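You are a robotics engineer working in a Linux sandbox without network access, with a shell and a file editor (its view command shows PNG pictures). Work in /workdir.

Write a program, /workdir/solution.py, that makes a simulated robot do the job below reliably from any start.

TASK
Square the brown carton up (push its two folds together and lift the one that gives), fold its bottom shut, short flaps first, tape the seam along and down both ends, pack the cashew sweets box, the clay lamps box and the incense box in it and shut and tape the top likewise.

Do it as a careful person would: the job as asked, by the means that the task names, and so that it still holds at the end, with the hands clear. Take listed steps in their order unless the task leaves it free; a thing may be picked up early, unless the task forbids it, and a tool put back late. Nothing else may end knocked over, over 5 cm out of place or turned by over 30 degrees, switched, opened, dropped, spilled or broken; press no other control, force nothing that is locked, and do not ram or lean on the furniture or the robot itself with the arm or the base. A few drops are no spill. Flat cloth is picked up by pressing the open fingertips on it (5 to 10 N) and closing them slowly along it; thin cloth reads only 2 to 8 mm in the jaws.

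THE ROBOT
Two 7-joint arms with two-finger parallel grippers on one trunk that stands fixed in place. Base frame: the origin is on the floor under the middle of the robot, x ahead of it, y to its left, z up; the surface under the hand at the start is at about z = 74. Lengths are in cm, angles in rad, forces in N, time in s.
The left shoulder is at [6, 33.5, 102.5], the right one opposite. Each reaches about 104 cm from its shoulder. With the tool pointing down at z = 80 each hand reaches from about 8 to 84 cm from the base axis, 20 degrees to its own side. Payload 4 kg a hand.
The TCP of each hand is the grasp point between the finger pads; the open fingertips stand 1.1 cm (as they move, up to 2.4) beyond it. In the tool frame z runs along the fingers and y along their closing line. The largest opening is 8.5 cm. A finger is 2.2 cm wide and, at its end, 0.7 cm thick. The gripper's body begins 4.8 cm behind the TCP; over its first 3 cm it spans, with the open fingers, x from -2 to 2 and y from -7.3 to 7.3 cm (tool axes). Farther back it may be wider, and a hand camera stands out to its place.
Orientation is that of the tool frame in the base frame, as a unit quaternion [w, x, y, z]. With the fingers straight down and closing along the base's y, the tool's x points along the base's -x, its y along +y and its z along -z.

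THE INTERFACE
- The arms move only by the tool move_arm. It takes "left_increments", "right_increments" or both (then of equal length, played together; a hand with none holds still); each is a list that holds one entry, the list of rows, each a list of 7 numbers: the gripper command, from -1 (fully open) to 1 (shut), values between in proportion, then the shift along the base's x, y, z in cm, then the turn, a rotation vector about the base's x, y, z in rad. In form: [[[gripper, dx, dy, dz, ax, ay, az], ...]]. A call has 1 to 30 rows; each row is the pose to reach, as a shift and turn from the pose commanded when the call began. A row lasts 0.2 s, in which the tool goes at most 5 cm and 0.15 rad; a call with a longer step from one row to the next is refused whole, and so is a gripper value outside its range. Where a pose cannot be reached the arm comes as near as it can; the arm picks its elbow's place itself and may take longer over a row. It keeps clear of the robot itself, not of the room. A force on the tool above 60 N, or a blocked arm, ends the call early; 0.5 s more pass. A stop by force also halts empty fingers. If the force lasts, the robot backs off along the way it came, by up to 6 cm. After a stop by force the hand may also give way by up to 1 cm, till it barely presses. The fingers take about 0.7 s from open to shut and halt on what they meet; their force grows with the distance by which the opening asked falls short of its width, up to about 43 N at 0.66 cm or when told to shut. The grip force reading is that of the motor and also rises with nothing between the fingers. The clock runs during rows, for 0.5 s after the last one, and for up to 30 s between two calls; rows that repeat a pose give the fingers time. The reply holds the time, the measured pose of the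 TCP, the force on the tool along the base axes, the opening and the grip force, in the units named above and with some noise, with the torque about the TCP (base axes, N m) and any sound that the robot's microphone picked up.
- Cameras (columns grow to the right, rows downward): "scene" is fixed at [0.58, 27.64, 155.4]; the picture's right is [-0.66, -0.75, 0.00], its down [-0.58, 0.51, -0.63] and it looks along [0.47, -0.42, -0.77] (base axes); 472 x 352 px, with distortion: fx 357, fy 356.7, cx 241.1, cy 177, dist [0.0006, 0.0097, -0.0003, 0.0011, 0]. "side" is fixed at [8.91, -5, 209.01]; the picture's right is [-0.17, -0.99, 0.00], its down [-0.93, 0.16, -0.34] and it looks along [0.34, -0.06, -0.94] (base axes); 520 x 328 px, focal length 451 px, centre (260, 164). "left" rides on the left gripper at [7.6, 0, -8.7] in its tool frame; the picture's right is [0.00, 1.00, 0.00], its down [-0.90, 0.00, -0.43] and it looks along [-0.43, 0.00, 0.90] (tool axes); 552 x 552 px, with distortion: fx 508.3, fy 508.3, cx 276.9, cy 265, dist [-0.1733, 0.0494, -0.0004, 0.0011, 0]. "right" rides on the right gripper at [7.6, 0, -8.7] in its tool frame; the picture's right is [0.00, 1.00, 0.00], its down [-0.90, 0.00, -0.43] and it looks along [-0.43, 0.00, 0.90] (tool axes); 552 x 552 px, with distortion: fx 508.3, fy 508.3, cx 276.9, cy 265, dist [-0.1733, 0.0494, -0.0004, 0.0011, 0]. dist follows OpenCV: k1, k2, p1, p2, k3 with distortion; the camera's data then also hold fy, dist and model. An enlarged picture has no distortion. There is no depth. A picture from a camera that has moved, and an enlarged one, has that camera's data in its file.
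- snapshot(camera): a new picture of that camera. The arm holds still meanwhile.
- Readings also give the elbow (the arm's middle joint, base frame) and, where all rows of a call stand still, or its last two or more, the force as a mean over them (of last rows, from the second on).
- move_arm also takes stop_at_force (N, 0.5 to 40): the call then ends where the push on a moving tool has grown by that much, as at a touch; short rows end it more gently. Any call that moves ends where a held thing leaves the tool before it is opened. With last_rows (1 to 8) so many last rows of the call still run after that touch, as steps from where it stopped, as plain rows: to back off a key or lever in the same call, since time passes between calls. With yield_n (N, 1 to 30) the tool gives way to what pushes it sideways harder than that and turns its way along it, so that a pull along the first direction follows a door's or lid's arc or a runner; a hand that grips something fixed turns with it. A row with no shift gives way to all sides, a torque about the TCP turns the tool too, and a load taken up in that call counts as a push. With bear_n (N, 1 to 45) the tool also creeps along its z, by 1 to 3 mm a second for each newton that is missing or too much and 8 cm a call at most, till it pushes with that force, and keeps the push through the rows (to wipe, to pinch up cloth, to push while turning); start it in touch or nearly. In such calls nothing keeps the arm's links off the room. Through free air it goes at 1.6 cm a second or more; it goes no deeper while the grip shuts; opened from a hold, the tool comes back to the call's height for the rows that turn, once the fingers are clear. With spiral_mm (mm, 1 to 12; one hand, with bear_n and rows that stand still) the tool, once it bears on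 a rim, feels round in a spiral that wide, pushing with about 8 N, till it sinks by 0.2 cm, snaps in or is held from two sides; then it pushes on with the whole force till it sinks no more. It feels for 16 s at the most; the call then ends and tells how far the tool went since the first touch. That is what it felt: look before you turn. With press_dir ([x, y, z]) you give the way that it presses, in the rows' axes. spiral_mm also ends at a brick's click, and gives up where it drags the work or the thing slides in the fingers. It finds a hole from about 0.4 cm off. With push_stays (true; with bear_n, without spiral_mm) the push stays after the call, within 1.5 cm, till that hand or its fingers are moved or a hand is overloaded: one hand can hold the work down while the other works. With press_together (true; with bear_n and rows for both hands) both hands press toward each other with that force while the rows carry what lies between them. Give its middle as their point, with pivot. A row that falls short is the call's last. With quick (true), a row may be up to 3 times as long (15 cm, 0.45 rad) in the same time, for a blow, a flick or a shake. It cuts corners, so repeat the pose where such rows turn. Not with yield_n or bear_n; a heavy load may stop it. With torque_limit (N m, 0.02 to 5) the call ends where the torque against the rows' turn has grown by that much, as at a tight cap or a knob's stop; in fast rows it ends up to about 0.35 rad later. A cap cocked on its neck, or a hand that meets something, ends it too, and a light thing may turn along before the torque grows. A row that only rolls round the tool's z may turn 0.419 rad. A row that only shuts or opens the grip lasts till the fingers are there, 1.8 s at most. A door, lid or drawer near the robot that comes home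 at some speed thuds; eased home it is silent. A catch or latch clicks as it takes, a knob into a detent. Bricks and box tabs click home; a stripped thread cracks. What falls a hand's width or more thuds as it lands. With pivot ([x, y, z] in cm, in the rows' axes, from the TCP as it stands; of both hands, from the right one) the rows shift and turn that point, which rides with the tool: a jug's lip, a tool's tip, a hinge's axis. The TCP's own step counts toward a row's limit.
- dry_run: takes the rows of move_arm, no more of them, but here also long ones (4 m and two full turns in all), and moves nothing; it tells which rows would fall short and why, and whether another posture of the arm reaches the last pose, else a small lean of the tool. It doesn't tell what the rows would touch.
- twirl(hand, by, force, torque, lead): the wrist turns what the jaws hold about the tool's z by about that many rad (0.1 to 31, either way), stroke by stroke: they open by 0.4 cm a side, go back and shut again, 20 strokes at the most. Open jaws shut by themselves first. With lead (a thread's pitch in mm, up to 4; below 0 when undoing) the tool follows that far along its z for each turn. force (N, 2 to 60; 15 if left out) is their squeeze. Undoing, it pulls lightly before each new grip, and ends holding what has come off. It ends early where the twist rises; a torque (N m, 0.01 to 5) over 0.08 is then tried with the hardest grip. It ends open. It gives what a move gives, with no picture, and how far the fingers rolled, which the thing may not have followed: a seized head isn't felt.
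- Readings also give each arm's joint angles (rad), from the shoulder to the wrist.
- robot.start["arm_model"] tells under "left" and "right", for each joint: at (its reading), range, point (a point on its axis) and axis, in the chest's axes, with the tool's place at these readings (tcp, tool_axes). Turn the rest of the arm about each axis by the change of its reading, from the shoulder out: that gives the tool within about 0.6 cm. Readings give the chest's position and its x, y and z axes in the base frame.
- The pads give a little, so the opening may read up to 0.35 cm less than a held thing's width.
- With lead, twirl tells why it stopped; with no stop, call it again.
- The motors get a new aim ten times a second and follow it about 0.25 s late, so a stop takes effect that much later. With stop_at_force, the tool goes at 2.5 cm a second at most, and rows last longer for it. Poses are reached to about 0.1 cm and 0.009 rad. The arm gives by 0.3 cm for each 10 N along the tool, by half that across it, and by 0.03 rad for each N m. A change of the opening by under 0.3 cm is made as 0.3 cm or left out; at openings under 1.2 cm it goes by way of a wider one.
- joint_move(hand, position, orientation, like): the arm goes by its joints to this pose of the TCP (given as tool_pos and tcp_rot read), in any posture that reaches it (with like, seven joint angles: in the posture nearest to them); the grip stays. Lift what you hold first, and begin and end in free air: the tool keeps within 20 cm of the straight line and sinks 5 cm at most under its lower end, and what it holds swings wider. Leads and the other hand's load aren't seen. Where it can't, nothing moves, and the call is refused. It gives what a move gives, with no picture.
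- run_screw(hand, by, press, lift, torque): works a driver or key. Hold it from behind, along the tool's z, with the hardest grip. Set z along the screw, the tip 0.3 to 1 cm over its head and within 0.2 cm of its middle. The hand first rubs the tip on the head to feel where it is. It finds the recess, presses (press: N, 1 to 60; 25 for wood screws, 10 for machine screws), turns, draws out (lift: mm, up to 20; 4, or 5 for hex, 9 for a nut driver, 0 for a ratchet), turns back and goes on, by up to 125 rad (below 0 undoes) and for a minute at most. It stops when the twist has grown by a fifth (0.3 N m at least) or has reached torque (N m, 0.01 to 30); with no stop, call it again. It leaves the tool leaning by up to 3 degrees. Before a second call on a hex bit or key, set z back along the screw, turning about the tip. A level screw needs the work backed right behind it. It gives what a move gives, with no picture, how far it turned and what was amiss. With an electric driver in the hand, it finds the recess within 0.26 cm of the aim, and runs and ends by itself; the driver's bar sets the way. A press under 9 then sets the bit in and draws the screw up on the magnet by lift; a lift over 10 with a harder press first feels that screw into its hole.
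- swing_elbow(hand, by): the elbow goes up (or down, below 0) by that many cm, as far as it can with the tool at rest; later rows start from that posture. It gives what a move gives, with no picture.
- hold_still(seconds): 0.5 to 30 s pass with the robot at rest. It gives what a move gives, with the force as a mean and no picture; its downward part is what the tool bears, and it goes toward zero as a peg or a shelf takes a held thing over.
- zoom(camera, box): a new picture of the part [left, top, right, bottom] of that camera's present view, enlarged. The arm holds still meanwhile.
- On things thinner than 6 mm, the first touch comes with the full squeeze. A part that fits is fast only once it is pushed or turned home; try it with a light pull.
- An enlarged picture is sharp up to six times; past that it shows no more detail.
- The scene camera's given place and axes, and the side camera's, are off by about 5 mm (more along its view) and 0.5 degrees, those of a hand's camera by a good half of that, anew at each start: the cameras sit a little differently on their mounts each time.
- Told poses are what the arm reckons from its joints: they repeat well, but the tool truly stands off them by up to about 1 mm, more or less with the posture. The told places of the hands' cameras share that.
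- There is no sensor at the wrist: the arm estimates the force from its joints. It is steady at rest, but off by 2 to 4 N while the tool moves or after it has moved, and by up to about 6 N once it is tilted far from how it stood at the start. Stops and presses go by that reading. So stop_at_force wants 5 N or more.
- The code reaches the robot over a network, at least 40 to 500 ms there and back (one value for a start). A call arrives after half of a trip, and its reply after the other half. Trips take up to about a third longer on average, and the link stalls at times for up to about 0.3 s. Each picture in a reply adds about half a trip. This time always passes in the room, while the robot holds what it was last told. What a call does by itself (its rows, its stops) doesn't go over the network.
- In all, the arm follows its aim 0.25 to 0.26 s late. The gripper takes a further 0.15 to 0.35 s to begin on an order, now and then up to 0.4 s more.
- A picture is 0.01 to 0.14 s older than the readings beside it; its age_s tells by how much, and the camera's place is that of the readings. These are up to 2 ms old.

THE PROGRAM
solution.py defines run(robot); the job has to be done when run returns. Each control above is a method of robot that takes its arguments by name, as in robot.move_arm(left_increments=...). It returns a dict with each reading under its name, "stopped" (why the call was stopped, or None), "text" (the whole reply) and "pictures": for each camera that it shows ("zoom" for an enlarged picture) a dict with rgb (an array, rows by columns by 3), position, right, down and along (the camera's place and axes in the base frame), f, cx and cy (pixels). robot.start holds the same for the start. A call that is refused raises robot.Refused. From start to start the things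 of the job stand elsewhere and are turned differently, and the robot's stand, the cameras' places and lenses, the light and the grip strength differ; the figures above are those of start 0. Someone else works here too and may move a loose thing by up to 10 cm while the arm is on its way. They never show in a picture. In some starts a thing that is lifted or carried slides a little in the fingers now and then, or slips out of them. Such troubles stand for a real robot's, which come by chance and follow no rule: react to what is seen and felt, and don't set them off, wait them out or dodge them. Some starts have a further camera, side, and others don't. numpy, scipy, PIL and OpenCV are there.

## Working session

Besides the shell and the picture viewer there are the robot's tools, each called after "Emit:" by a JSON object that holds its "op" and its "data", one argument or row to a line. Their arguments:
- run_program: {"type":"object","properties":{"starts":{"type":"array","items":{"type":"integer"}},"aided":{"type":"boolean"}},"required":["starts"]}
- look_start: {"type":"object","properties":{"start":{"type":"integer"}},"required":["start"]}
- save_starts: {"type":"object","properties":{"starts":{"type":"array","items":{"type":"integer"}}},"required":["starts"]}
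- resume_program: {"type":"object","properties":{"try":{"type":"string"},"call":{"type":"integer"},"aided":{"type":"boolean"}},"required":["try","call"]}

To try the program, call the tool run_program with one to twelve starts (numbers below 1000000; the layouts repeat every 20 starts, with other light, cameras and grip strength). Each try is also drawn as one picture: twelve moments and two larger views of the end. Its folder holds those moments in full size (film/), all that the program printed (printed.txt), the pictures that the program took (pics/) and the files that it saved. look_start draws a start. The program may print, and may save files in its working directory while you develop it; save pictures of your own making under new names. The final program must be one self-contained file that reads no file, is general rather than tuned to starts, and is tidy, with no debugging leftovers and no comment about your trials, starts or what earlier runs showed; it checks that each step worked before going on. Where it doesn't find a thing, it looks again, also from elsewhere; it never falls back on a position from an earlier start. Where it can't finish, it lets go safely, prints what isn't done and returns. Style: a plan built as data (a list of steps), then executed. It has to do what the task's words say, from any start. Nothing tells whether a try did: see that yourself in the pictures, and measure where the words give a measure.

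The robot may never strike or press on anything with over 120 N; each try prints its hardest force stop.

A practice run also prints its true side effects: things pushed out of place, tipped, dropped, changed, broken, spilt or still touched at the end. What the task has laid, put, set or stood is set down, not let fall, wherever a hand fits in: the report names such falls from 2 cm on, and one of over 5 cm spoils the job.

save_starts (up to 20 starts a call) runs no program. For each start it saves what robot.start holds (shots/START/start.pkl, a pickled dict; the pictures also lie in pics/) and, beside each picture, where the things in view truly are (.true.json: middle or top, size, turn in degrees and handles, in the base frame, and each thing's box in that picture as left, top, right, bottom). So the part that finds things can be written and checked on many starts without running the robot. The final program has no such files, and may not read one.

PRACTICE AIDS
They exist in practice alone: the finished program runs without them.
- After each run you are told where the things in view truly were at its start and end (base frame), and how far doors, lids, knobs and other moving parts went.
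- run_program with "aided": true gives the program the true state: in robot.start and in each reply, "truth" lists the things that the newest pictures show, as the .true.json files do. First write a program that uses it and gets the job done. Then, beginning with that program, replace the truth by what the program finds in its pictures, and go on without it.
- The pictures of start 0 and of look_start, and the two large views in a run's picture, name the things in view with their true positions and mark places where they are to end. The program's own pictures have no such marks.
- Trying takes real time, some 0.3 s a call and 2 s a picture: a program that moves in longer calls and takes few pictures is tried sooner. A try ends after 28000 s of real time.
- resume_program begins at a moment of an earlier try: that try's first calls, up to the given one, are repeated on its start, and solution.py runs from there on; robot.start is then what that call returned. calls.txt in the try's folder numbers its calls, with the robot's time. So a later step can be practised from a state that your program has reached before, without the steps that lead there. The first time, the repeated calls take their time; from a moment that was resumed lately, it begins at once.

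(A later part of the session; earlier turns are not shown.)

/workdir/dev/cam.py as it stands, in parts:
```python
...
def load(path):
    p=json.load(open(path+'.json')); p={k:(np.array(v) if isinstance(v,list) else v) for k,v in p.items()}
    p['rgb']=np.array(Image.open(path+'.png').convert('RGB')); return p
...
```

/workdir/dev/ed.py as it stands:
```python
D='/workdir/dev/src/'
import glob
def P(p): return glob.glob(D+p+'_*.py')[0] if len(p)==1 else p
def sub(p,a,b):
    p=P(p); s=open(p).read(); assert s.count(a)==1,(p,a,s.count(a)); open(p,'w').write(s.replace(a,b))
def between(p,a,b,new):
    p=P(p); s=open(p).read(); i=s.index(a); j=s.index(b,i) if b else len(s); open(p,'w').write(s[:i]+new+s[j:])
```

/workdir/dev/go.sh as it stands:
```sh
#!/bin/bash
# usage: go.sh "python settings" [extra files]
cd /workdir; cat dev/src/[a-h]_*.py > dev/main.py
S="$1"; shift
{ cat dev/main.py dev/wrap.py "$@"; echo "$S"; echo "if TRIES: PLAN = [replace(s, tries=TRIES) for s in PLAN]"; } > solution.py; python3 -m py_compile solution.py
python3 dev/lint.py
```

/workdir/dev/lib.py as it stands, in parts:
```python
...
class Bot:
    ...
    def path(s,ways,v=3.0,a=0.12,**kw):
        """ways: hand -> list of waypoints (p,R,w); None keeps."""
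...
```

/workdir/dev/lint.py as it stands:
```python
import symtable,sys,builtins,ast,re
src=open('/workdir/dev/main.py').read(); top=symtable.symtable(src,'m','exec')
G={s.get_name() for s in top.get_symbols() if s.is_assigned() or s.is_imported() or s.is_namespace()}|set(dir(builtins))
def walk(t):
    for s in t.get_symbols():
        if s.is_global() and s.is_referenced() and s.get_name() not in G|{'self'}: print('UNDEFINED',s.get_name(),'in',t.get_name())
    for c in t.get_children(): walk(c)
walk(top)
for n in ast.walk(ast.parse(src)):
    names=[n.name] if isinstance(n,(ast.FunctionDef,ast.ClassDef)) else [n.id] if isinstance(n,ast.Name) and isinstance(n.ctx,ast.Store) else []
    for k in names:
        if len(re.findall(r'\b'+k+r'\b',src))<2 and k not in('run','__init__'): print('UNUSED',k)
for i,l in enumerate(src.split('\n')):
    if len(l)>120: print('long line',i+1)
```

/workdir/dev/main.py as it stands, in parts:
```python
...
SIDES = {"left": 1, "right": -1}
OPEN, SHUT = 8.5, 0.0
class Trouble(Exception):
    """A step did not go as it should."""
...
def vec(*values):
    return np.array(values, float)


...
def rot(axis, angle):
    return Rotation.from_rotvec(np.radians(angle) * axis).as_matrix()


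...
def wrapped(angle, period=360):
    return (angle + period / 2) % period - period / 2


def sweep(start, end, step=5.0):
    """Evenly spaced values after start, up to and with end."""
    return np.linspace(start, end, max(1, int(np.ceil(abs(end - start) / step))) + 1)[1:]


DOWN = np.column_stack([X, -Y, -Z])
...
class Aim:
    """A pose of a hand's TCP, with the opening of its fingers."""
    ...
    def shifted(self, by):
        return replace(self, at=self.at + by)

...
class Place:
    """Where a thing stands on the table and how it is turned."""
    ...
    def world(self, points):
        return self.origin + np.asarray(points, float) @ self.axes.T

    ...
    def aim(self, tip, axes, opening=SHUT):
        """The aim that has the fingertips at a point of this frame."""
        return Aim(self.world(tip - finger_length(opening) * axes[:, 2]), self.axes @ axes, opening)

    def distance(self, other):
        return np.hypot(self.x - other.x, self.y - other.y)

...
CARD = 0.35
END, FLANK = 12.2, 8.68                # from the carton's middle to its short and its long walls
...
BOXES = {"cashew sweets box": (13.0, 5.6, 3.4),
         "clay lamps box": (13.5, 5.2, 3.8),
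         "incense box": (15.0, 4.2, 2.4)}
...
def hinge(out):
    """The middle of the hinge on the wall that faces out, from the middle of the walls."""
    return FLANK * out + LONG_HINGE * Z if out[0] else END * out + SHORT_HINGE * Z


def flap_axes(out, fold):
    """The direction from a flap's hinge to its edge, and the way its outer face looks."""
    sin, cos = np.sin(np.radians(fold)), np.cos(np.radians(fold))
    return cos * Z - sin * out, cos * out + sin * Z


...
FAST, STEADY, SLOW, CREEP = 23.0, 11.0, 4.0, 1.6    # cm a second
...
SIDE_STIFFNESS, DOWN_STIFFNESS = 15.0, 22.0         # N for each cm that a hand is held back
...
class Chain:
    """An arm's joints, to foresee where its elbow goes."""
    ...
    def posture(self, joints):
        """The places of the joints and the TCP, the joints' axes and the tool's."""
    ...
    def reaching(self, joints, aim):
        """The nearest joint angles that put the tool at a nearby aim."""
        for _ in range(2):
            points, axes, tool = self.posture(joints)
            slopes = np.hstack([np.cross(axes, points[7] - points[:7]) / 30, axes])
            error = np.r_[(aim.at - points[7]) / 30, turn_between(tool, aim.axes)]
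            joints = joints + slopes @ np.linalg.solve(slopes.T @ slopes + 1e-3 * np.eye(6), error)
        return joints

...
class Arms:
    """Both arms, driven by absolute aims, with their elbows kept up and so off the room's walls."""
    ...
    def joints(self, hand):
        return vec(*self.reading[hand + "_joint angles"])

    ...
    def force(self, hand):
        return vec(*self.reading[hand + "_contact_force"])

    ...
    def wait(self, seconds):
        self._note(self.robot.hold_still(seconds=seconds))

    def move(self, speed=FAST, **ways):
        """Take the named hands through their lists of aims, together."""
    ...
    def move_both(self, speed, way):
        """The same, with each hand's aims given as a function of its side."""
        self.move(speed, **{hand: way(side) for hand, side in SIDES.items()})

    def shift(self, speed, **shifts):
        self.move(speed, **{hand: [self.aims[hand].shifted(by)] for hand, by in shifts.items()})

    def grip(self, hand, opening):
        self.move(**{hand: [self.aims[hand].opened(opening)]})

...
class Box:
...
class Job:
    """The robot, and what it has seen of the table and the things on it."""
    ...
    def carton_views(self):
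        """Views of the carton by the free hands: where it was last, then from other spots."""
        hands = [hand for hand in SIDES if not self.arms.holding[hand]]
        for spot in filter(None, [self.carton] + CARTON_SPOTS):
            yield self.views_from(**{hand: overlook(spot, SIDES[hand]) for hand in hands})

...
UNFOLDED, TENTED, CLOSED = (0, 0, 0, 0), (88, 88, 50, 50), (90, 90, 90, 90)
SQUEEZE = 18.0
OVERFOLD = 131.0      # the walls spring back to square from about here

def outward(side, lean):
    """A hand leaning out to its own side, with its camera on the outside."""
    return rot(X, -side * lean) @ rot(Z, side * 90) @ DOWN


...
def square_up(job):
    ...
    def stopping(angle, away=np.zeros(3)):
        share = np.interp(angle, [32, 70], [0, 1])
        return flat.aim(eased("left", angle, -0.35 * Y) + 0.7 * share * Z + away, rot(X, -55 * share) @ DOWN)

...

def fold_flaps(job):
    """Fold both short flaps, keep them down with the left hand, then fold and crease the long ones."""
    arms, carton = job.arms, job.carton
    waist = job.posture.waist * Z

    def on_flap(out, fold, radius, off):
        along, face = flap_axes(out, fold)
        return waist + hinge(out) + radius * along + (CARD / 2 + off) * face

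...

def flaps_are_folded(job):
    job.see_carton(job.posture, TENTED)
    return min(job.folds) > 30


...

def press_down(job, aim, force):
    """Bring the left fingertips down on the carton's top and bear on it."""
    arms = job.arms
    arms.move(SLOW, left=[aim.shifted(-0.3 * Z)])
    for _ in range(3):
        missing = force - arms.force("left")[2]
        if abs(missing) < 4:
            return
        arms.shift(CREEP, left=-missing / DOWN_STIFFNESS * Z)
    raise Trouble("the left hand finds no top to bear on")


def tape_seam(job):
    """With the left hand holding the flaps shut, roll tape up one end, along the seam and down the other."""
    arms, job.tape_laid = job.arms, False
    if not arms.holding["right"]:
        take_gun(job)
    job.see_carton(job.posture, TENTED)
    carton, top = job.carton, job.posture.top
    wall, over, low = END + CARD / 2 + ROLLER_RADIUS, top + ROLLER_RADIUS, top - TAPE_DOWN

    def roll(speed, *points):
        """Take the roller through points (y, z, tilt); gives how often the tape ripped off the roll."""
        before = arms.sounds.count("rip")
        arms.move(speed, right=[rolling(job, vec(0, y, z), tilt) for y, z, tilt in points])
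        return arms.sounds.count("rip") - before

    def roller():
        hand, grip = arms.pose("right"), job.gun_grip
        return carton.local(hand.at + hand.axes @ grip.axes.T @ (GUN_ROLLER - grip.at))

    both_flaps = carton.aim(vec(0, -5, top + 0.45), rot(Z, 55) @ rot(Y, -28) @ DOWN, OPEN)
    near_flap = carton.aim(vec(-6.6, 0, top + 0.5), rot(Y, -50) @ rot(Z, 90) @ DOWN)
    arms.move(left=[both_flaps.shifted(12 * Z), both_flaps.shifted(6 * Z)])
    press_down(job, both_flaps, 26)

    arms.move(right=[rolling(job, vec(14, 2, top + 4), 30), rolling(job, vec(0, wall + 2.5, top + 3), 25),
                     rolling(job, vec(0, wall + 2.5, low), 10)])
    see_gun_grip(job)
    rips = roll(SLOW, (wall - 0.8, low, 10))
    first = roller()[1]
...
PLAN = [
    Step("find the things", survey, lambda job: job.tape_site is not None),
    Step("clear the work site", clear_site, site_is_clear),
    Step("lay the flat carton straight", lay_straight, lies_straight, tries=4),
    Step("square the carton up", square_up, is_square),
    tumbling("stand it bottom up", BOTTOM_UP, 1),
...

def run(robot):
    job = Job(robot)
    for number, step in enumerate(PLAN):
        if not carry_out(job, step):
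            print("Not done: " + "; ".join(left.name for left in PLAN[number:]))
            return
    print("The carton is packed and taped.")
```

```bash
cd /workdir && python3 - <<'E'
import sys; sys.path.insert(0,'/workdir/dev')
from ed import *
between('f','def fold_flaps','def flaps_are_folded','''def press_down(job, aim, force):
    """Bring the left fingertips down on the carton's top and bear on it."""
    arms = job.arms
    arms.move(SLOW, left=[aim.shifted(-0.3 * Z)])
    for _ in range(3):
        missing = force - arms.force("left")[2]
        if abs(missing) < 4:
            return
        arms.shift(CREEP, left=-missing / DOWN_STIFFNESS * Z)
    raise Trouble("the left hand finds no top to bear on")


def fold_flaps(job):
    """Fold both short flaps, keep them down with the left hand, then fold and crease the long ones."""
    arms, carton = job.arms, job.carton

    def on_flap(out, fold, radius, off):
        along, face = flap_axes(out, fold)
        return job.posture.waist * Z + hinge(out) + radius * along + off * face

    def straddling(fold, radius=6.0, away=np.zeros(3)):
        tip = on_flap(Y, fold, radius, 0.3) + vec(-1.5, -OPEN / 2, 0) + away
        return carton.aim(tip, rot(Y, -13) @ DOWN, OPEN)

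    def pushing(side, out, fold, away=np.zeros(3)):
        axes = outward(side, 32)
        off = CARD / 2 + abs(flap_axes(out, fold)[1] @ axes[:, :2]) @ (0.95, 0.7)
        tip = on_flap(out, fold, 6.5, off) + (3.5 * side - 5.5) * Y if out[0] else on_flap(out, fold, 5.5, off)
        return carton.aim(tip + away, axes)

    def pinching(fold, opening, back=0.0):
        """A push on one long flap alone would shift the carton, so the first is turned by its edge."""
        axes = rot(Y, -fold) @ outward(-1, 72)
        return carton.aim(on_flap(X, fold, 5.4, 0) - (END - 3.4) * Y - back * axes[:, 2], axes, opening)

    edge = END - OPEN / 2
    arms.move(left=[straddling(0, away=3 * Y + 8 * Z), straddling(0, away=2 * Y)],
              right=[pushing(-1, -Y, 0, 8 * Z - 5 * Y), pushing(-1, -Y, 0, -2 * Y)])
    folds = [0, *sweep(0, 88, 7)]
    arms.move(STEADY, left=[straddling(fold) for fold in folds] + [straddling(88), straddling(88, edge)],
              right=[pushing(-1, -Y, fold) for fold in folds + [100]])
    arms.move(SLOW, left=[straddling(95, edge)])
    arms.move(right=[pushing(-1, -Y, 100, 6 * Z - 9 * Y), pinching(0, 4, 7), pinching(0, 4)])
    arms.grip("right", PINCH)
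    arms.move(STEADY, right=[pinching(fold, PINCH) for fold in sweep(0, 68, 4)])
    arms.move(STEADY, left=[straddling(95, edge, vec(-1.5, 0, 6))])
    arms.move(left=[straddling(95, edge, vec(-2, 0, 12)), pushing(1, -X, 0, 6 * Z - 2 * X), pushing(1, -X, 0, -2 * X)])
    arms.move(STEADY, left=[pushing(1, -X, fold) for fold in [0, *sweep(0, 88, 6)]])
    press_down(job, pushing(1, -X, 90), 14)
    arms.move(STEADY, right=[pinching(fold, 2) for fold in sweep(68, 35)] + [pinching(35, 2, 6)])
    arms.move(right=[pushing(-1, X, 20, vec(2, -6, 2)), pushing(-1, X, 20, X)])
    arms.move(STEADY, right=[pushing(-1, X, fold) for fold in sweep(20, 92, 6)])
    arms.wait(4)
    arms.move_both(STEADY, lambda side: [pushing(side, -side * X, fold) for fold in sweep(90, 30, 10)]
                   + [pushing(side, -side * X, 30, 5 * Z + side * 3 * Y)])


''')
sub('f','SQUEEZE = 18.0\n','SQUEEZE, PINCH = 18.0, 0.4\n')
between('g','def press_down','def tape_seam','')
sub('f','''+ 0.7 * share * Z + away, rot(X, -55 * share) @ DOWN)''','''+ 0.6 * share * Z + away, lean @ DOWN)''')
sub('f','''        share = np.interp(angle, [32, 70], [0, 1])
''','''        share = np.interp(angle, [32, 76], [0, 1])
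        lean = rot(Z, -share * np.interp(flat.x, [38, 48], [25, 0])) @ rot(X, -50 * share)
''')
sub('c','1e-3 * np.eye(6)','1e-4 * np.eye(6)')
sub('/workdir/dev/wrap.py','''def run(robot):
    first,''','''_moves = []
_plain_play = Arms._play
def _play(self, rows, **o):
    q0 = {h: self.joints(h) for h in rows[0]}
    n = _plain_play(self, rows, **o)
    if not o:
        _moves.extend((h, q0[h], [(r[h].at, r[h].axes) for r in rows], self.joints(h)) for h in q0)
        pickle.dump(_moves, open('moves.pkl', 'wb'))
    return n
Arms._play = _play

def run(robot):
    first,''')
E
cat > dev/mock.py <<'E'
import sys,pickle,json,glob
sys.path.insert(0,'/workdir/dev')
exec(open('/workdir/dev/main.py').read())
np.set_printoptions(precision=2,suppress=True,linewidth=200)
GUNS={5:(38.9,-60.6),8:(58.9,-60.6),9:(48.9,-60.6),10:(58.9,-65.6),13:(48.9,-50.6),17:(53.9,-45.6)}
def things(s):
    T={}
    for f in glob.glob(f'/workdir/shots/{s}/pics/*.true.json'):
        for t in json.load(open(f))['things']: T[t['name']]=t
    if 'red tape gun' not in T: T['red tape gun']={'centre':[*GUNS[s],0],'yaw':10}
    return T
LIM=np.array([[-3.054,3.054],[-2.199,2.199],[-3.054,3.054],[0.035,2.53],[-3.054,3.054],[-2.042,2.042],[-3.054,3.054]])
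HAND=np.array([(0,0,1.5,1.2),(0,4.5,-4,2.2),(0,-4.5,-4,2.2),(0,0,-9,4.5),(7.6,0,-9.8,2.8),(0,0,-14,4.3),(0,0,-20,4.3),(0,0,-26,4.5)])
class Mock:
    class Refused(Exception): pass
    def __init__(s,n):
        s.start=pickle.load(open(f'/workdir/shots/{n}/start.pkl','rb'))
        s.ch={h:Chain(s.start['arm_model'][h],s.start['chest position']) for h in SIDES}
        s.q={h:vec(*s.start[h+'_joint angles']) for h in SIDES}
        a=Arms(s); s.cmd=dict(a.aims); s.t=0; s.stat={}; s.nsw=0
    def rec(s,k,v):
        f=sys._getframe(1)
        while f.f_code.co_name in ('rec','watch','move_arm','swing_elbow','_play','move','move_both','shift','grip','touch','_rows_with_elbow_up','views_from','roll'): f=f.f_back
        key=(f'{f.f_code.co_name}:{f.f_lineno}',k)
        if v<0 and v<s.stat.get(key,0): s.stat[key]=v
    def balls(s,h):
        P,_,R=s.ch[h].posture(s.q[h]); t=np.linspace(0,1,7)[:,None]
        return np.vstack([np.c_[P[1]+t*(P[3]-P[1]),[6]*7][2:],np.c_[P[3]+t*(P[5]-P[3]),[5.5]*7],np.c_[P[7]+HAND[:,:3]@R.T,HAND[:,3]]])
    def watch(s,hands):
        for h in hands:
            q=s.q[h]; H=h[0].upper()
            s.rec(H+'j6lo',q[5]-0.22); s.rec(H+'j6hi',1.98-q[5]); s.rec(H+'j7',2.9-abs(q[6])); s.rec(H+'near',2.48-q[3]); s.rec(H+'far',q[3]-0.4)
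            s.rec(H+'j135',2.7-abs(q[[0,2,4]]).max()); s.rec(H+'j2',q[1]-0.06)
        L,R=s.balls('left'),s.balls('right')
        s.rec('arms',(np.linalg.norm(L[:,None,:3]-R[None,:,:3],axis=2)-L[:,3:]-R[:,3]).min()-1.5)
        s.rec('wall',s.wall-(L[:,1]+L[:,3]).max())
        for H,B in (('L',L),('R',R)):
            s.rec(H+'trunk',(np.linalg.norm(np.maximum(abs(B[5:,:3]-(0,0,95))-(10,28,16),0),axis=1)-B[5:,3]).min()-2)
    def reading(s,stopped=None):
        r={'stopped':stopped,'text':''}
        for h in SIDES:
            a=s.cmd[h]; r.update({h+'_tool_pos':a.at,h+'_tcp_rot':np.roll(Rotation.from_matrix(a.axes).as_quat(),1),h+'_width':a.opening+0.5 if a.opening>1 else 2.2,h+'_joint angles':s.q[h],h+'_contact_force':[0,0,0]})
        return r
    def hold_still(s,seconds): s.t+=seconds; return s.reading()
    def swing_elbow(s,hand,by):
        c=s.ch[hand]; s.t+=1.5; s.nsw+=1
        for _ in range(150):
            q=s.q[hand]; P,A,_=c.posture(q); n=np.linalg.svd(np.hstack([np.cross(A,P[7]-P[:7])/30,A]).T)[2][-1]
            best=max([c.reaching(q+d*n,s.cmd[hand]) for d in (0,.04,-.04)],key=lambda q:c.posture(q)[0][3,2]-100*np.maximum(abs(q)-LIM[:,1],0).sum())
            if abs(best-q).max()<5e-3: break
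            s.q[hand]=best
        s.watch([hand]); return s.reading()
    def move_arm(s,stop_at_force=None,**kw):
        rows={h:kw[h+'_increments'][0] for h in SIDES if h+'_increments' in kw}; st=dict(s.cmd); s.t+=0.8
        for k in range(len(next(iter(rows.values())))):
            s.t+=0.2
            for h in rows:
                r=np.array(rows[h][k]); p=np.array(rows[h][k-1]) if k else np.zeros(7)
                assert np.linalg.norm(r[1:4]-p[1:4])<=5 and (Rotation.from_rotvec(r[4:])*Rotation.from_rotvec(p[4:]).inv()).magnitude()<=0.15
                s.cmd[h]=Aim(st[h].at+r[1:4],Rotation.from_rotvec(r[4:]).as_matrix()@st[h].axes,(1-r[0])*OPEN/2)
                s.q[h]=s.ch[h].reaching(s.q[h],s.cmd[h])
            s.watch(rows)
        return s.reading('as much as was asked' if stop_at_force else None)
def fake_force(self,hand):
    who=sys._getframe(1); L=who.f_locals
    if who.f_code.co_name=='press_down': return L['force']*Z
    if who.f_code.co_name in('square_up','swing_up'): return -17*Y
    return np.zeros(3)
Arms.force=fake_force; Arms.squeeze=lambda s,l:10
def simulate(n,last=99):
    T=things(n); R=Mock(n); g=T['red tape gun']['centre']; R.wall=g[1]+123
    class V: eye=vec(52,16,0)
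    Job.view=lambda j,h:V
    def flat(j):
        next(j.carton_views())
        if j.carton is None:
            c=T['brown carton inside']; j.carton=Place(*Place(*c['top'][:2],c['yaw']).world([8.5,4.5,0])[:2],c['yaw']+90)
    def see(j,posture,folds):
        v=next(j.carton_views()); j.posture,j.skew,j.folds=posture,0,folds; return v
    def fb(j,name,views,floor=0):
        if name not in j.boxes: j.boxes[name]=Box(Place(*T[name]['centre'][:2],wrapped(T[name]['yaw']+20,180)-20),BOXES[name])
        if floor: j.boxes[name]=Box(Place(*j.carton.world({'ca':-7,'cl':7,'in':0}[name[:2]]*Y)[:2],j.carton.turn),BOXES[name])
        return True
    def fg(j,views): j.gun=Place(*g[:2],10); return True
    Job.see_flat_carton,Job.see_carton,Job.find_box,Job.find_gun=flat,see,fb,fg
    G=globals(); G['first_edge']=lambda v,start,out,length: min(length,g[1]+105-start[1]) if out[1] else 21; G['see_gun_grip']=lambda j:None
    job=Job(R); notes=[]
    for k,step in enumerate(PLAN[:last+1]):
        for _ in range(step.tries):
            if k==1: before=dict(job.boxes)
            step.act(job); job.tape_laid=True
            if k==1: notes+=[f"{n[:2]}>{b.place.x:.0f},{b.place.y:.0f},{b.place.turn:.0f}" for n,b in job.boxes.items() if b.place.distance(before[n].place)>0]
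            if step.worked(job): break
        else: notes.append(f'FAIL{k}')
    return R.stat,f'{R.t:.0f}s sw{R.nsw} '+' '.join(notes)
if __name__=='__main__':
    from multiprocessing import Pool
    S=[int(a) for a in sys.argv[1:] if a.isdigit()] or range(20); out={}
    for n,(st,notes) in zip(S,Pool(2).map(simulate,S)):
        if '-v' in sys.argv or 'FAIL' in notes: print(n,notes)
        for k,v in st.items(): out.setdefault(k,[]).append((v,n))
    by={}
    for (w,k),l in out.items(): by.setdefault(w,[]).append(f'{k}{min(l)[0]:.2f}@{min(l)[1]}x{len(l)}')
    for w in sorted(by,key=lambda w:int(w.split(':')[1])): print(w,' '.join(by[w]))
E
dev/go.sh "RESUME=('033_start8',84); LAST=8; FILM=(5,8); TRIES=1"
```

```text
long line 173
long line 717
long line 762
long line 1182
```

Emit:
{"op": "resume_program", "data": {
  "try": "033_start8",
  "call": 84,
  "aided": true
}}

```text
start 8: the program ran to its end; ended at 275 s after 73 calls; force stops 0; side effects: gift tape gun is still touched; picture: runs/034_start8/film.png
truly, at the start (base frame, cm): brown carton middle [57.7, -19.6, 74.2], turned -78.0 degrees; cashew sweets box middle [45.3, 2.2, 75.7], turned -39.0 degrees; brown carton inside top [53.3, -20.6, 82.8], turned -78.0 degrees; clay lamps box middle [48.7, 17.5, 75.9], turned 151.0 degrees; incense box middle [67.1, 9.6, 75.2], turned -179.0 degrees; brown carton back bottom flap middle [52.2, -38.3, 75.2], turned to 0.0 degrees (shut 90.0, open 0.0); brown carton back wall middle [61.3, -36.2, 75.2], turned to 178.0 degrees (shut 90.0, open 0.0); brown carton right bottom flap middle [53.3, -41.6, 74.5], turned to -0.0 degrees (shut 90.0, open 0.0); brown carton right wall middle [62.1, -39.7, 74.5], turned to 2.0 degrees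 (shut 90.0, open 0.0); brown carton front bottom flap middle [48.5, -21.7, 74.2], turned to 0.0 degrees (shut 90.0, open 0.0); brown carton left bottom flap middle [48.1, -18.2, 74.9], turned to 0.0 degrees (shut 90.0, open 0.0); brown carton left wall middle [56.9, -16.2, 74.9], turned to 2.0 degrees (shut 90.0, open 0.0); brown carton back top flap middle [70.5, -34.2, 75.2], turned to 0.0 degrees (shut 90.0, open 0.0); brown carton right top flap middle [70.9, -37.7, 74.5], turned to -0.0 degrees (shut 90.0, open 0.0); brown carton front top flap middle [66.8, -17.6, 74.2], turned to 0.0 degrees (shut 90.0, open 0.0); brown carton left top flap middle [65.7, -14.3, 74.9], turned to 0.0 degrees (shut 90.0, open 0.0)
truly, at the end (base frame, cm): brown carton middle [43.8, -13.9, 87.6], turned -155.0 degrees; cashew sweets box middle [47.4, 32.5, 75.7], turned 0.0 degrees; brown carton inside top [47.5, -21.8, 92.1], turned -155.0 degrees; clay lamps box middle [49.1, 22.0, 75.9], turned -180.0 degrees; incense box middle [68.4, 20.5, 75.2], turned 180.0 degrees; red tape gun middle [47.9, -50.0, 105.5], turned 32.0 degrees; brown carton front bottom flap middle [45.2, -17.0, 95.4], turned to 52.1 degrees (shut 90.0, open 0.0); brown carton left bottom flap middle [54.6, -18.5, 92.5], turned to 87.6 degrees (shut 90.0, open 0.0); brown carton back bottom flap middle [49.7, -26.6, 95.4], turned to 51.6 degrees (shut 90.0, open 0.0); brown carton back wall middle [51.1, -29.7, 87.6], turned to 90.2 degrees (shut 90.0, open 0.0); brown carton right bottom flap middle [40.3, -25.2, 92.5], turned to 87.5 degrees (shut 90.0, open 0.0); brown carton left wall middle [58.5, -16.7, 87.6], turned to 89.8 degrees (shut 90.0, open 0.0); brown carton back top flap middle [51.1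, -29.8, 78.3], turned to -1.0 degrees (shut 90.0, open 0.0); brown carton right top flap middle [36.4, -27.0, 78.7], turned to -0.0 degrees (shut 90.0, open 0.0); brown carton front top flap middle [43.9, -14.1, 78.3], turned to 1.9 degrees (shut 90.0, open 0.0); brown carton left top flap middle [58.5, -16.7, 78.7], turned to 0.0 degrees (shut 90.0, open 0.0)
truly, parts that move: brown carton back bottom flap turns from 90 (shut) to 0 (open) degrees: 0 at the start, 0 to 90.3 on the way, 51.6 at the end; brown carton back wall turns from 90 (shut) to 0 (open) degrees: 178 at the start, 45.7 to 178 on the way, 90.2 at the end; brown carton right bottom flap turns from 90 (shut) to 0 (open) degrees: -0 at the start, -0 to 99.2 on the way, 87.5 at the end; brown carton right wall turns from 90 (shut) to 0 (open) degrees: 2 at the start, 2 to 134.3 on the way, 89.8 at the end; brown carton front bottom flap turns from 90 (shut) to 0 (open) degrees: 0 at the start, -0.4 to 90.3 on the way, 52.1 at the end; brown carton left bottom flap turns from 90 (shut) to 0 (open) degrees: 0 at the start, 0 to 95.8 on the way, 87.6 at the end; brown carton left wall turns from 90 (shut) to 0 (open) degrees: 2 at the start, 2 to 134.3 on the way, 89.8 at the end; brown carton back top flap turns from 90 (shut) to 0 (open) degrees: 0 at the start, -1 to 2 on the way, -1 at the end
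tape the bottom seam: the left hand finds no top to bear on
FAILED step 8 tape the bottom seam at call 157, 273.9 s
```

```bash
cd /workdir; cat dev/go.sh; cat dev/lg.sh; wc -l dev/src/*.py dev/wrap.py dev/mock.py; cat dev/src/a_base.py
```

```text
#!/bin/bash
# usage: go.sh "python settings" [extra files]
cd /workdir; cat dev/src/[a-h]_*.py > dev/main.py
S="$1"; shift
{ cat dev/main.py dev/wrap.py "$@"; echo "$S"; echo "if TRIES: PLAN = [replace(s, tries=TRIES) for s in PLAN]"; } > solution.py; python3 -m py_compile solution.py
python3 dev/lint.py
#!/bin/bash
# lg.sh RUN FROMSTEP [TOSTEP] [width]
f=$(ls -d /workdir/runs/$1* | head -1)/log.txt
awk -v a="$2" -v b="${3:-99}" '/^== /{s=$2} s>=a && s<=b' $f | grep -v " pic \|^      fit" | sed 's/stopped in row/row/; s/ hand)/)/' | cut -c1-${4:-200}
  203 dev/src/a_base.py
  158 dev/src/b_vision.py
  160 dev/src/c_arms.py
  142 dev/src/d_job.py
  170 dev/src/e_boxes.py
  222 dev/src/f_carton.py
  143 dev/src/g_tape.py
   82 dev/src/h_plan.py
  144 dev/wrap.py
  104 dev/mock.py
 1528 total
"""Square a flat carton up, shut and tape its bottom, pack three boxes, shut and tape its top.

Lengths are in cm, angles in degrees and forces in N. A thing's own frame has its origin on the
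table under its middle; the carton's has x across its seam and y along it, toward the left hand.
"""
import re
from dataclasses import astuple, dataclass, replace
from functools import partial
from itertools import product
from typing import Callable

import cv2
import numpy as np
from scipy.spatial.transform import Rotation

X, Y, Z = np.eye(3)
TABLE = 74.0
SIDES = {"left": 1, "right": -1}
OPEN, SHUT = 8.5, 0.0


class Trouble(Exception):
    """A step did not go as it should."""


# ---------------------------------------------------------------- geometry

def vec(*values):
    return np.array(values, float)


def unit(vector):
    return np.asarray(vector, float) / np.linalg.norm(vector)


def rot(axis, angle):
    return Rotation.from_rotvec(np.radians(angle) * axis).as_matrix()


def turn_between(start, end):
    return Rotation.from_matrix(end @ start.T).as_rotvec()


def wrapped(angle, period=360):
    return (angle + period / 2) % period - period / 2


def sweep(start, end, step=5.0):
    """Evenly spaced values after start, up to and with end."""
    return np.linspace(start, end, max(1, int(np.ceil(abs(end - start) / step))) + 1)[1:]


DOWN = np.column_stack([X, -Y, -Z])


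def finger_length(opening):
    return np.interp(opening, [0, 2, 4, 6, 7.5, OPEN], [2.4, 2.4, 2.22, 1.87, 1.46, 1.1])


@dataclass(frozen=True)
class Aim:
    """A pose of a hand's TCP, with the opening of its fingers."""
    at: np.ndarray
    axes: np.ndarray
    opening: float

    @property
    def tip(self):
        return self.at + finger_length(self.opening) * self.axes[:, 2]

    def shifted(self, by):
        return replace(self, at=self.at + by)

    def opened(self, opening):
        return replace(self, opening=opening)


@dataclass(frozen=True)
class Place:
    """Where a thing stands on the table and how it is turned."""
    x: float
    y: float
    turn: float = 0.0

    @property
    def origin(self):
        return vec(self.x, self.y, TABLE)

    @property
    def axes(self):
        return rot(Z, self.turn)

    def world(self, points):
        return self.origin + np.asarray(points, float) @ self.axes.T

    def local(self, points):
        return (points - self.origin) @ self.axes

    def aim(self, tip, axes, opening=SHUT):
        """The aim that has the fingertips at a point of this frame."""
        return Aim(self.world(tip - finger_length(opening) * axes[:, 2]), self.axes @ axes, opening)

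    def distance(self, other):
        return np.hypot(self.x - other.x, self.y - other.y)

    def way_to(self, other):
        start, end = vec(self.x, self.y, self.turn), vec(other.x, other.y, other.turn)
        share = 5.0 / max(5.0, abs(other.turn - self.turn))
        return [Place(*(start + part * (end - start))) for part in sweep(0, 1, share)]


# ---------------------------------------------------------------- the things

CARD = 0.35
END, FLANK = 12.2, 8.68                # from the carton's middle to its short and its long walls
SHORT_HINGE, LONG_HINGE = 4.7, 5.05    # from the middle of the walls to the flaps' hinges
FLAP = 8.5
FOLD = 20.5                            # from the middle of the flat carton to its folds
END_WALL = 17.0

BOXES = {"cashew sweets box": (13.0, 5.6, 3.4),
         "clay lamps box": (13.5, 5.2, 3.8),
         "incense box": (15.0, 4.2, 2.4)}

# Hue, half its range and least saturation, once the table is made grey.
COLOURS = {"carton": (36.5, 9, 0.25),
           "tape gun": (4, 9, 0.3),
           "cashew sweets box": (339, 15, 0.13),
           "clay lamps box": (220, 22, 0.2),
           "incense box": (122, 38, 0.17)}

# The tape gun's frame: x from the handle to the roller, y toward the blade, z along the roll.
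GUN_ROLLER, ROLLER_RADIUS = vec(14.15, -5.05, 2.9), 1.2
GUN_GRIP = vec(-5.0, -1.7, 3.2)


def block(xs, ys, zs):
    return np.array(list(product(xs, ys, zs)), float)


def disc(x, y, z, radius):
    angles = np.radians(np.arange(0, 360, 12))
    return vec(x, y, z) + radius * np.column_stack([np.cos(angles), np.sin(angles), 0 * angles])


def box_block(size):
    length, width, height = size
    return block((-length / 2, length / 2), (-width / 2, width / 2), (0, height))


GUN_HUB = disc(3.6, 0.85, 5.45, 3.55)
GUN_HANDLE = block((-15.3, -1.9), (-2.8, -0.6), (1.6, 4.8))
FLAT_CARTON = block((-13.5, 13.5), (0.15 - FOLD, FOLD - 0.15), (0.3, 1.0))


@dataclass(frozen=True)
class Posture:
    """How the squared carton rests; its flaps that count are those up, or those ahead when it lies."""
    tilt: float
    depth: float    # from the middle of the walls to the other end

    @property
    def waist(self):
        return FLANK + CARD / 2 if self.tilt else self.depth

    @property
    def top(self):
        return self.waist + LONG_HINGE + CARD / 2

    def shape(self, values):
        """Convex parts for x, y, turn, skew and the folds of the left, right, far and near flap."""
        skew, outer = np.radians(values[3]), CARD / 2
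        parts = [block((-FLANK - outer, FLANK + outer), (-END - outer, END + outer), (-self.depth, SHORT_HINGE + outer))]
        for out, fold in zip((Y, -Y, X, -X), values[4:]):
            half = (END if out[0] else FLANK) - 0.45
            flap = block((-half, half), (0, FLAP), (-outer, outer))
            parts.append(hinge(out) + flap @ [np.cross(Z, out), *flap_axes(out, fold)])
        pose = np.array([[np.cos(skew), -np.sin(skew), 0], Y, Z]) @ rot(Y, self.tilt).T
        return [Place(*values[:3]).world(part @ pose + self.waist * Z) for part in parts]


TUBE = Posture(90, LONG_HINGE + FLAP)
BOTTOM_UP = Posture(0, LONG_HINGE + FLAP)
ON_ITS_SIDE = Posture(90, LONG_HINGE + CARD / 2)
UPRIGHT = Posture(0, LONG_HINGE + CARD / 2)


def hinge(out):
    """The middle of the hinge on the wall that faces out, from the middle of the walls."""
    return FLANK * out + LONG_HINGE * Z if out[0] else END * out + SHORT_HINGE * Z


def flap_axes(out, fold):
    """The direction from a flap's hinge to its edge, and the way its outer face looks."""
    sin, cos = np.sin(np.radians(fold)), np.cos(np.radians(fold))
    return cos * Z - sin * out, cos * out + sin * Z


def standing(parts):
    """The shape of a rigid thing, as a function of its x, y and turn."""
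    return lambda values: [Place(*values).world(part) for part in parts]
```

```bash
cd /workdir; cat dev/src/b_vision.py
```

```text
# ---------------------------------------------------------------- seeing

CAMERA_AT = vec(7.6, 0, -8.7)
CAMERA_AXES = np.column_stack([Y, unit([-0.9, 0, -0.43]), unit([-0.43, 0, 0.9])])
PAD_OUTLINE = [(1.28, -2.5), (1.28, 0.65), (0.98, 0.95), (-0.62, 0.95), (-0.92, 0.65), (-0.92, -2.5)]


def looking(eye, target, up=X):
    """The aim that has a hand's camera at eye, looking at target."""
    along = unit(target - eye)
    right = unit(np.cross(along, up))
    axes = np.column_stack([right, np.cross(along, right), along]) @ CAMERA_AXES.T
    return Aim(eye - axes @ CAMERA_AT, axes, OPEN)


def table_colour(picture):
    """The colour of the grey table, the least warm of the large areas in a picture from above."""
    rgb = cv2.blur(picture["rgb"].astype(np.float32), (7, 7))[::4, ::4].reshape(-1, 3) + 1
    rgb = rgb[rgb.sum(1) > 0.6 * np.median(rgb.sum(1))]
    warmth = np.log(rgb[:, 0] / rgb[:, 2])
    return np.median(rgb[abs(warmth - np.percentile(warmth, 20)) < 0.06], axis=0)


class View:
    """A hand camera's picture, freed of distortion, colour cast and the error of its mount."""

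    def __init__(self, picture, grey, mount):
        self.axes = np.column_stack([picture["right"], picture["down"], picture["along"]])
        self.eye = picture["position"] + self.axes @ mount
        self.focal, self.centre = 0.95 * picture["f"], vec(picture["cx"], picture["cy"]) - 0.5
        lens, plain = (np.array([[fx, 0, self.centre[0]], [0, fy, self.centre[1]], [0, 0, 1]])
                       for fx, fy in ((picture["f"], picture.get("fy", picture["f"])), (self.focal,) * 2))
        rgb = cv2.undistort(picture["rgb"], lens, np.array(picture.get("dist", [0.0] * 5)), None, plain)
        self.rgb = cv2.GaussianBlur(rgb.astype(np.float32), (0, 0), 1.0) / grey
        hue, saturation, value = cv2.split(cv2.cvtColor(self.rgb, cv2.COLOR_RGB2HSV))
        tinted = saturation * value > 0.05
        self.masks = {"fingers": (value < 0.5) & ~tinted}
        for name, (middle, half, least) in COLOURS.items():
            mask = (abs(wrapped(hue - middle)) < half) & (saturation > least) & tinted
            mask = cv2.medianBlur(mask.astype(np.uint8), 3)
            self.masks[name] = cv2.morphologyEx(mask, cv2.MORPH_CLOSE, np.ones((13 if name in BOXES else 5,) * 2))

    def pixels(self, points):
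        seen = (points - self.eye) @ self.axes
        return self.centre + self.focal * seen[..., :2] / np.maximum(seen[..., 2:], 1.0)

    def on_level(self, pixels, height):
        rays = np.column_stack([(pixels - self.centre) / self.focal, np.ones(len(pixels))]) @ self.axes.T
        return self.eye + rays * (TABLE + height - self.eye[2]) / np.minimum(rays[:, 2:], -0.05)

    def blobs(self, name, height, least_area, gap):
        """Middle and long axis of the largest patches of a colour, joined over gaps of so many cm."""
        scale = self.focal / (self.eye[2] - TABLE - height)
        mask = cv2.morphologyEx(self.masks[name], cv2.MORPH_OPEN, np.ones((3, 3)))
        _, labels = cv2.connectedComponents(cv2.dilate(mask, np.ones((1 + int(gap * scale),) * 2)))
        labels *= mask
        areas = np.bincount(labels.ravel())[1:] / scale ** 2
        for label in np.argsort(-areas)[:3]:
            if areas[label] > least_area:
                points = self.on_level(np.argwhere(labels == label + 1)[:, ::-1], height)
                ground = ((points - self.eye) @ self.axes[:, 2]) ** 3
                axis = np.linalg.eigh(np.cov(points[:, :2].T, aweights=ground))[1][:, 1]
                yield (*np.average(points[:, :2], 0, ground), np.degrees(np.arctan2(axis[1], axis[0])))

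    def outline(self, parts):
        """Points on the outline of convex parts, as weights of their corners, with outward normals."""
        corners = self.pixels(np.vstack(parts))
        covered = np.zeros(self.rgb.shape[:2], np.uint8)
        pick, first, weights, normals = np.eye(len(corners)), 0, [], []
        for part in parts:
            own = corners[first:first + len(part)].astype(np.float32)
            hull = first + cv2.convexHull(own, returnPoints=False)[:, 0]
            first += len(part)
            cv2.fillConvexPoly(covered, corners[hull].round().astype(np.int32), 1)
            for start, end in zip(hull, np.roll(hull, -1)):
                edge = corners[end] - corners[start]
                count = min(round(np.linalg.norm(edge) / 7), 80)
                for share in (np.arange(count) + 0.5) / max(count, 1):
                    weights.append((1 - share) * pick[start] + share * pick[end])
                    normals.append(edge[::-1] * (1, -1) / np.hypot(*edge))
        weights, normals = np.reshape(weights, (-1, len(corners))), np.reshape(normals, (-1, 2))
        points = weights @ corners
        inside = ((points > 10) & (points < np.array(covered.shape[::-1]) - 10)).all(1)
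        keep = inside & (sample(covered, points + 2.5 * normals) < 0.5)
        return weights[keep], normals[keep]

    def edges(self, name, points, normals, reach):
        """How far out from each point a colour ends, whether it does, and whether a finger hides it."""
        depth = 4 + reach // 3
        steps = np.arange(-reach - depth, reach + depth) + 0.5
        lines = points[:, None] + steps[:, None] * normals[:, None]
        sums = np.pad(np.cumsum(sample(self.masks[name], lines), axis=1), ((0, 0), (1, 0)))
        means = (sums[:, depth:] - sums[:, :-depth]) / depth
        offsets = np.arange(-reach, reach + 1)
        strength = means[:, :-depth] - 1.5 * means[:, depth:] - 0.1 * abs(offsets) / reach
        found = strength.max(1) > 0.3
        hidden = ~found & (sample(self.masks["fingers"], points - 3 * normals) > 0.5)
        return offsets[strength.argmax(1)], found, hidden


def sample(image, pixels):
    """The image's values at pixels, zero outside it."""
    columns, rows = np.moveaxis(np.round(pixels).astype(int), -1, 0)
    padded = np.pad(image, ((1, 1), (1, 1)) + ((0, 0),) * (image.ndim - 2))
    return padded[np.clip(rows + 1, 0, image.shape[0] + 1), np.clip(columns + 1, 0, image.shape[1] + 1)]


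def fit(views, name, shape, guess, spread):
    """Adjust a shape's values till its outline lies on a colour's; also gives the share that does."""
    guess, spread = np.array(guess, float), np.array(spread, float)
    values = guess.copy()
    for reach in (30, 20, 12, 8, 5, 5):
        parts = shape(values)
        nudged = [np.vstack(shape(values + nudge)) for nudge in np.diag(spread / 100)]
        slopes, gaps, visible = [], [], 0
        for view in views:
            weights, normals = view.outline(parts)
            points = weights @ view.pixels(np.vstack(parts))
            gap, found, hidden = view.edges(name, points, normals, reach)
            moved = [((weights @ view.pixels(corners) - points) * normals).sum(1) for corners in nudged]
            slopes.append(100 * np.column_stack(moved)[found])
            gaps.append(gap[found])
            visible += (~hidden).sum()
        slopes, gaps = np.vstack(slopes), np.concatenate(gaps)
        if len(gaps) < 10:
            return values, 0.0
        change = np.zeros(len(values))
        for slack in np.geomspace(reach, 1 + reach / 8, 5):
            trust = 0.1 / (1 + ((gaps - slopes @ change) / slack) ** 2)
            change = np.linalg.solve(slopes.T * trust @ slopes + np.eye(len(values)),
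                                     slopes.T * trust @ gaps + (guess - values) / spread)
        values = values + change * spread
    return values, (abs(gaps - slopes @ change) < 3.5).sum() / visible


def best_fit(views, name, shape, guesses, spread):
    fits = [fit(views, name, shape, guess, spread) for guess in guesses]
    return max(fits, key=lambda result: result[1], default=(None, 0.0))


def mount_error(view, hand):
    """How far the camera sits from its told place, in its own axes, judged by the open finger pads."""
    pads = [np.array([(x, side * OPEN / 2, z) for x, z in PAD_OUTLINE]) @ hand.axes.T + hand.at for side in (1, -1)]
    shift, match = fit([view], "fingers", lambda by: [pad - view.axes @ by for pad in pads], [0] * 3, [0.5] * 3)
    return shift if match > 0.4 else np.zeros(3)


def first_edge(view, start, outward, length):
    """How far from start the first long straight edge crosses the table's plane, or the view ends."""
    steps, across = np.arange(0, length, 0.25), np.arange(-16, 16, 0.25)
    grid = start + steps[:, None, None] * outward + across[:, None] * np.cross(Z, outward)
    shade = np.log(cv2.blur(sample(view.rgb, view.pixels(grid)), (9, 3)) + 0.05)
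    change = shade[4:] - shade[:-4]
    strength = np.percentile(abs(change[..., 1]) + 2 * abs(change[..., 0] - change[..., 2]), 20, axis=1)
    strong = np.flatnonzero(strength > 0.05)
    return steps[strong[0] + 4] if len(strong) else length
```

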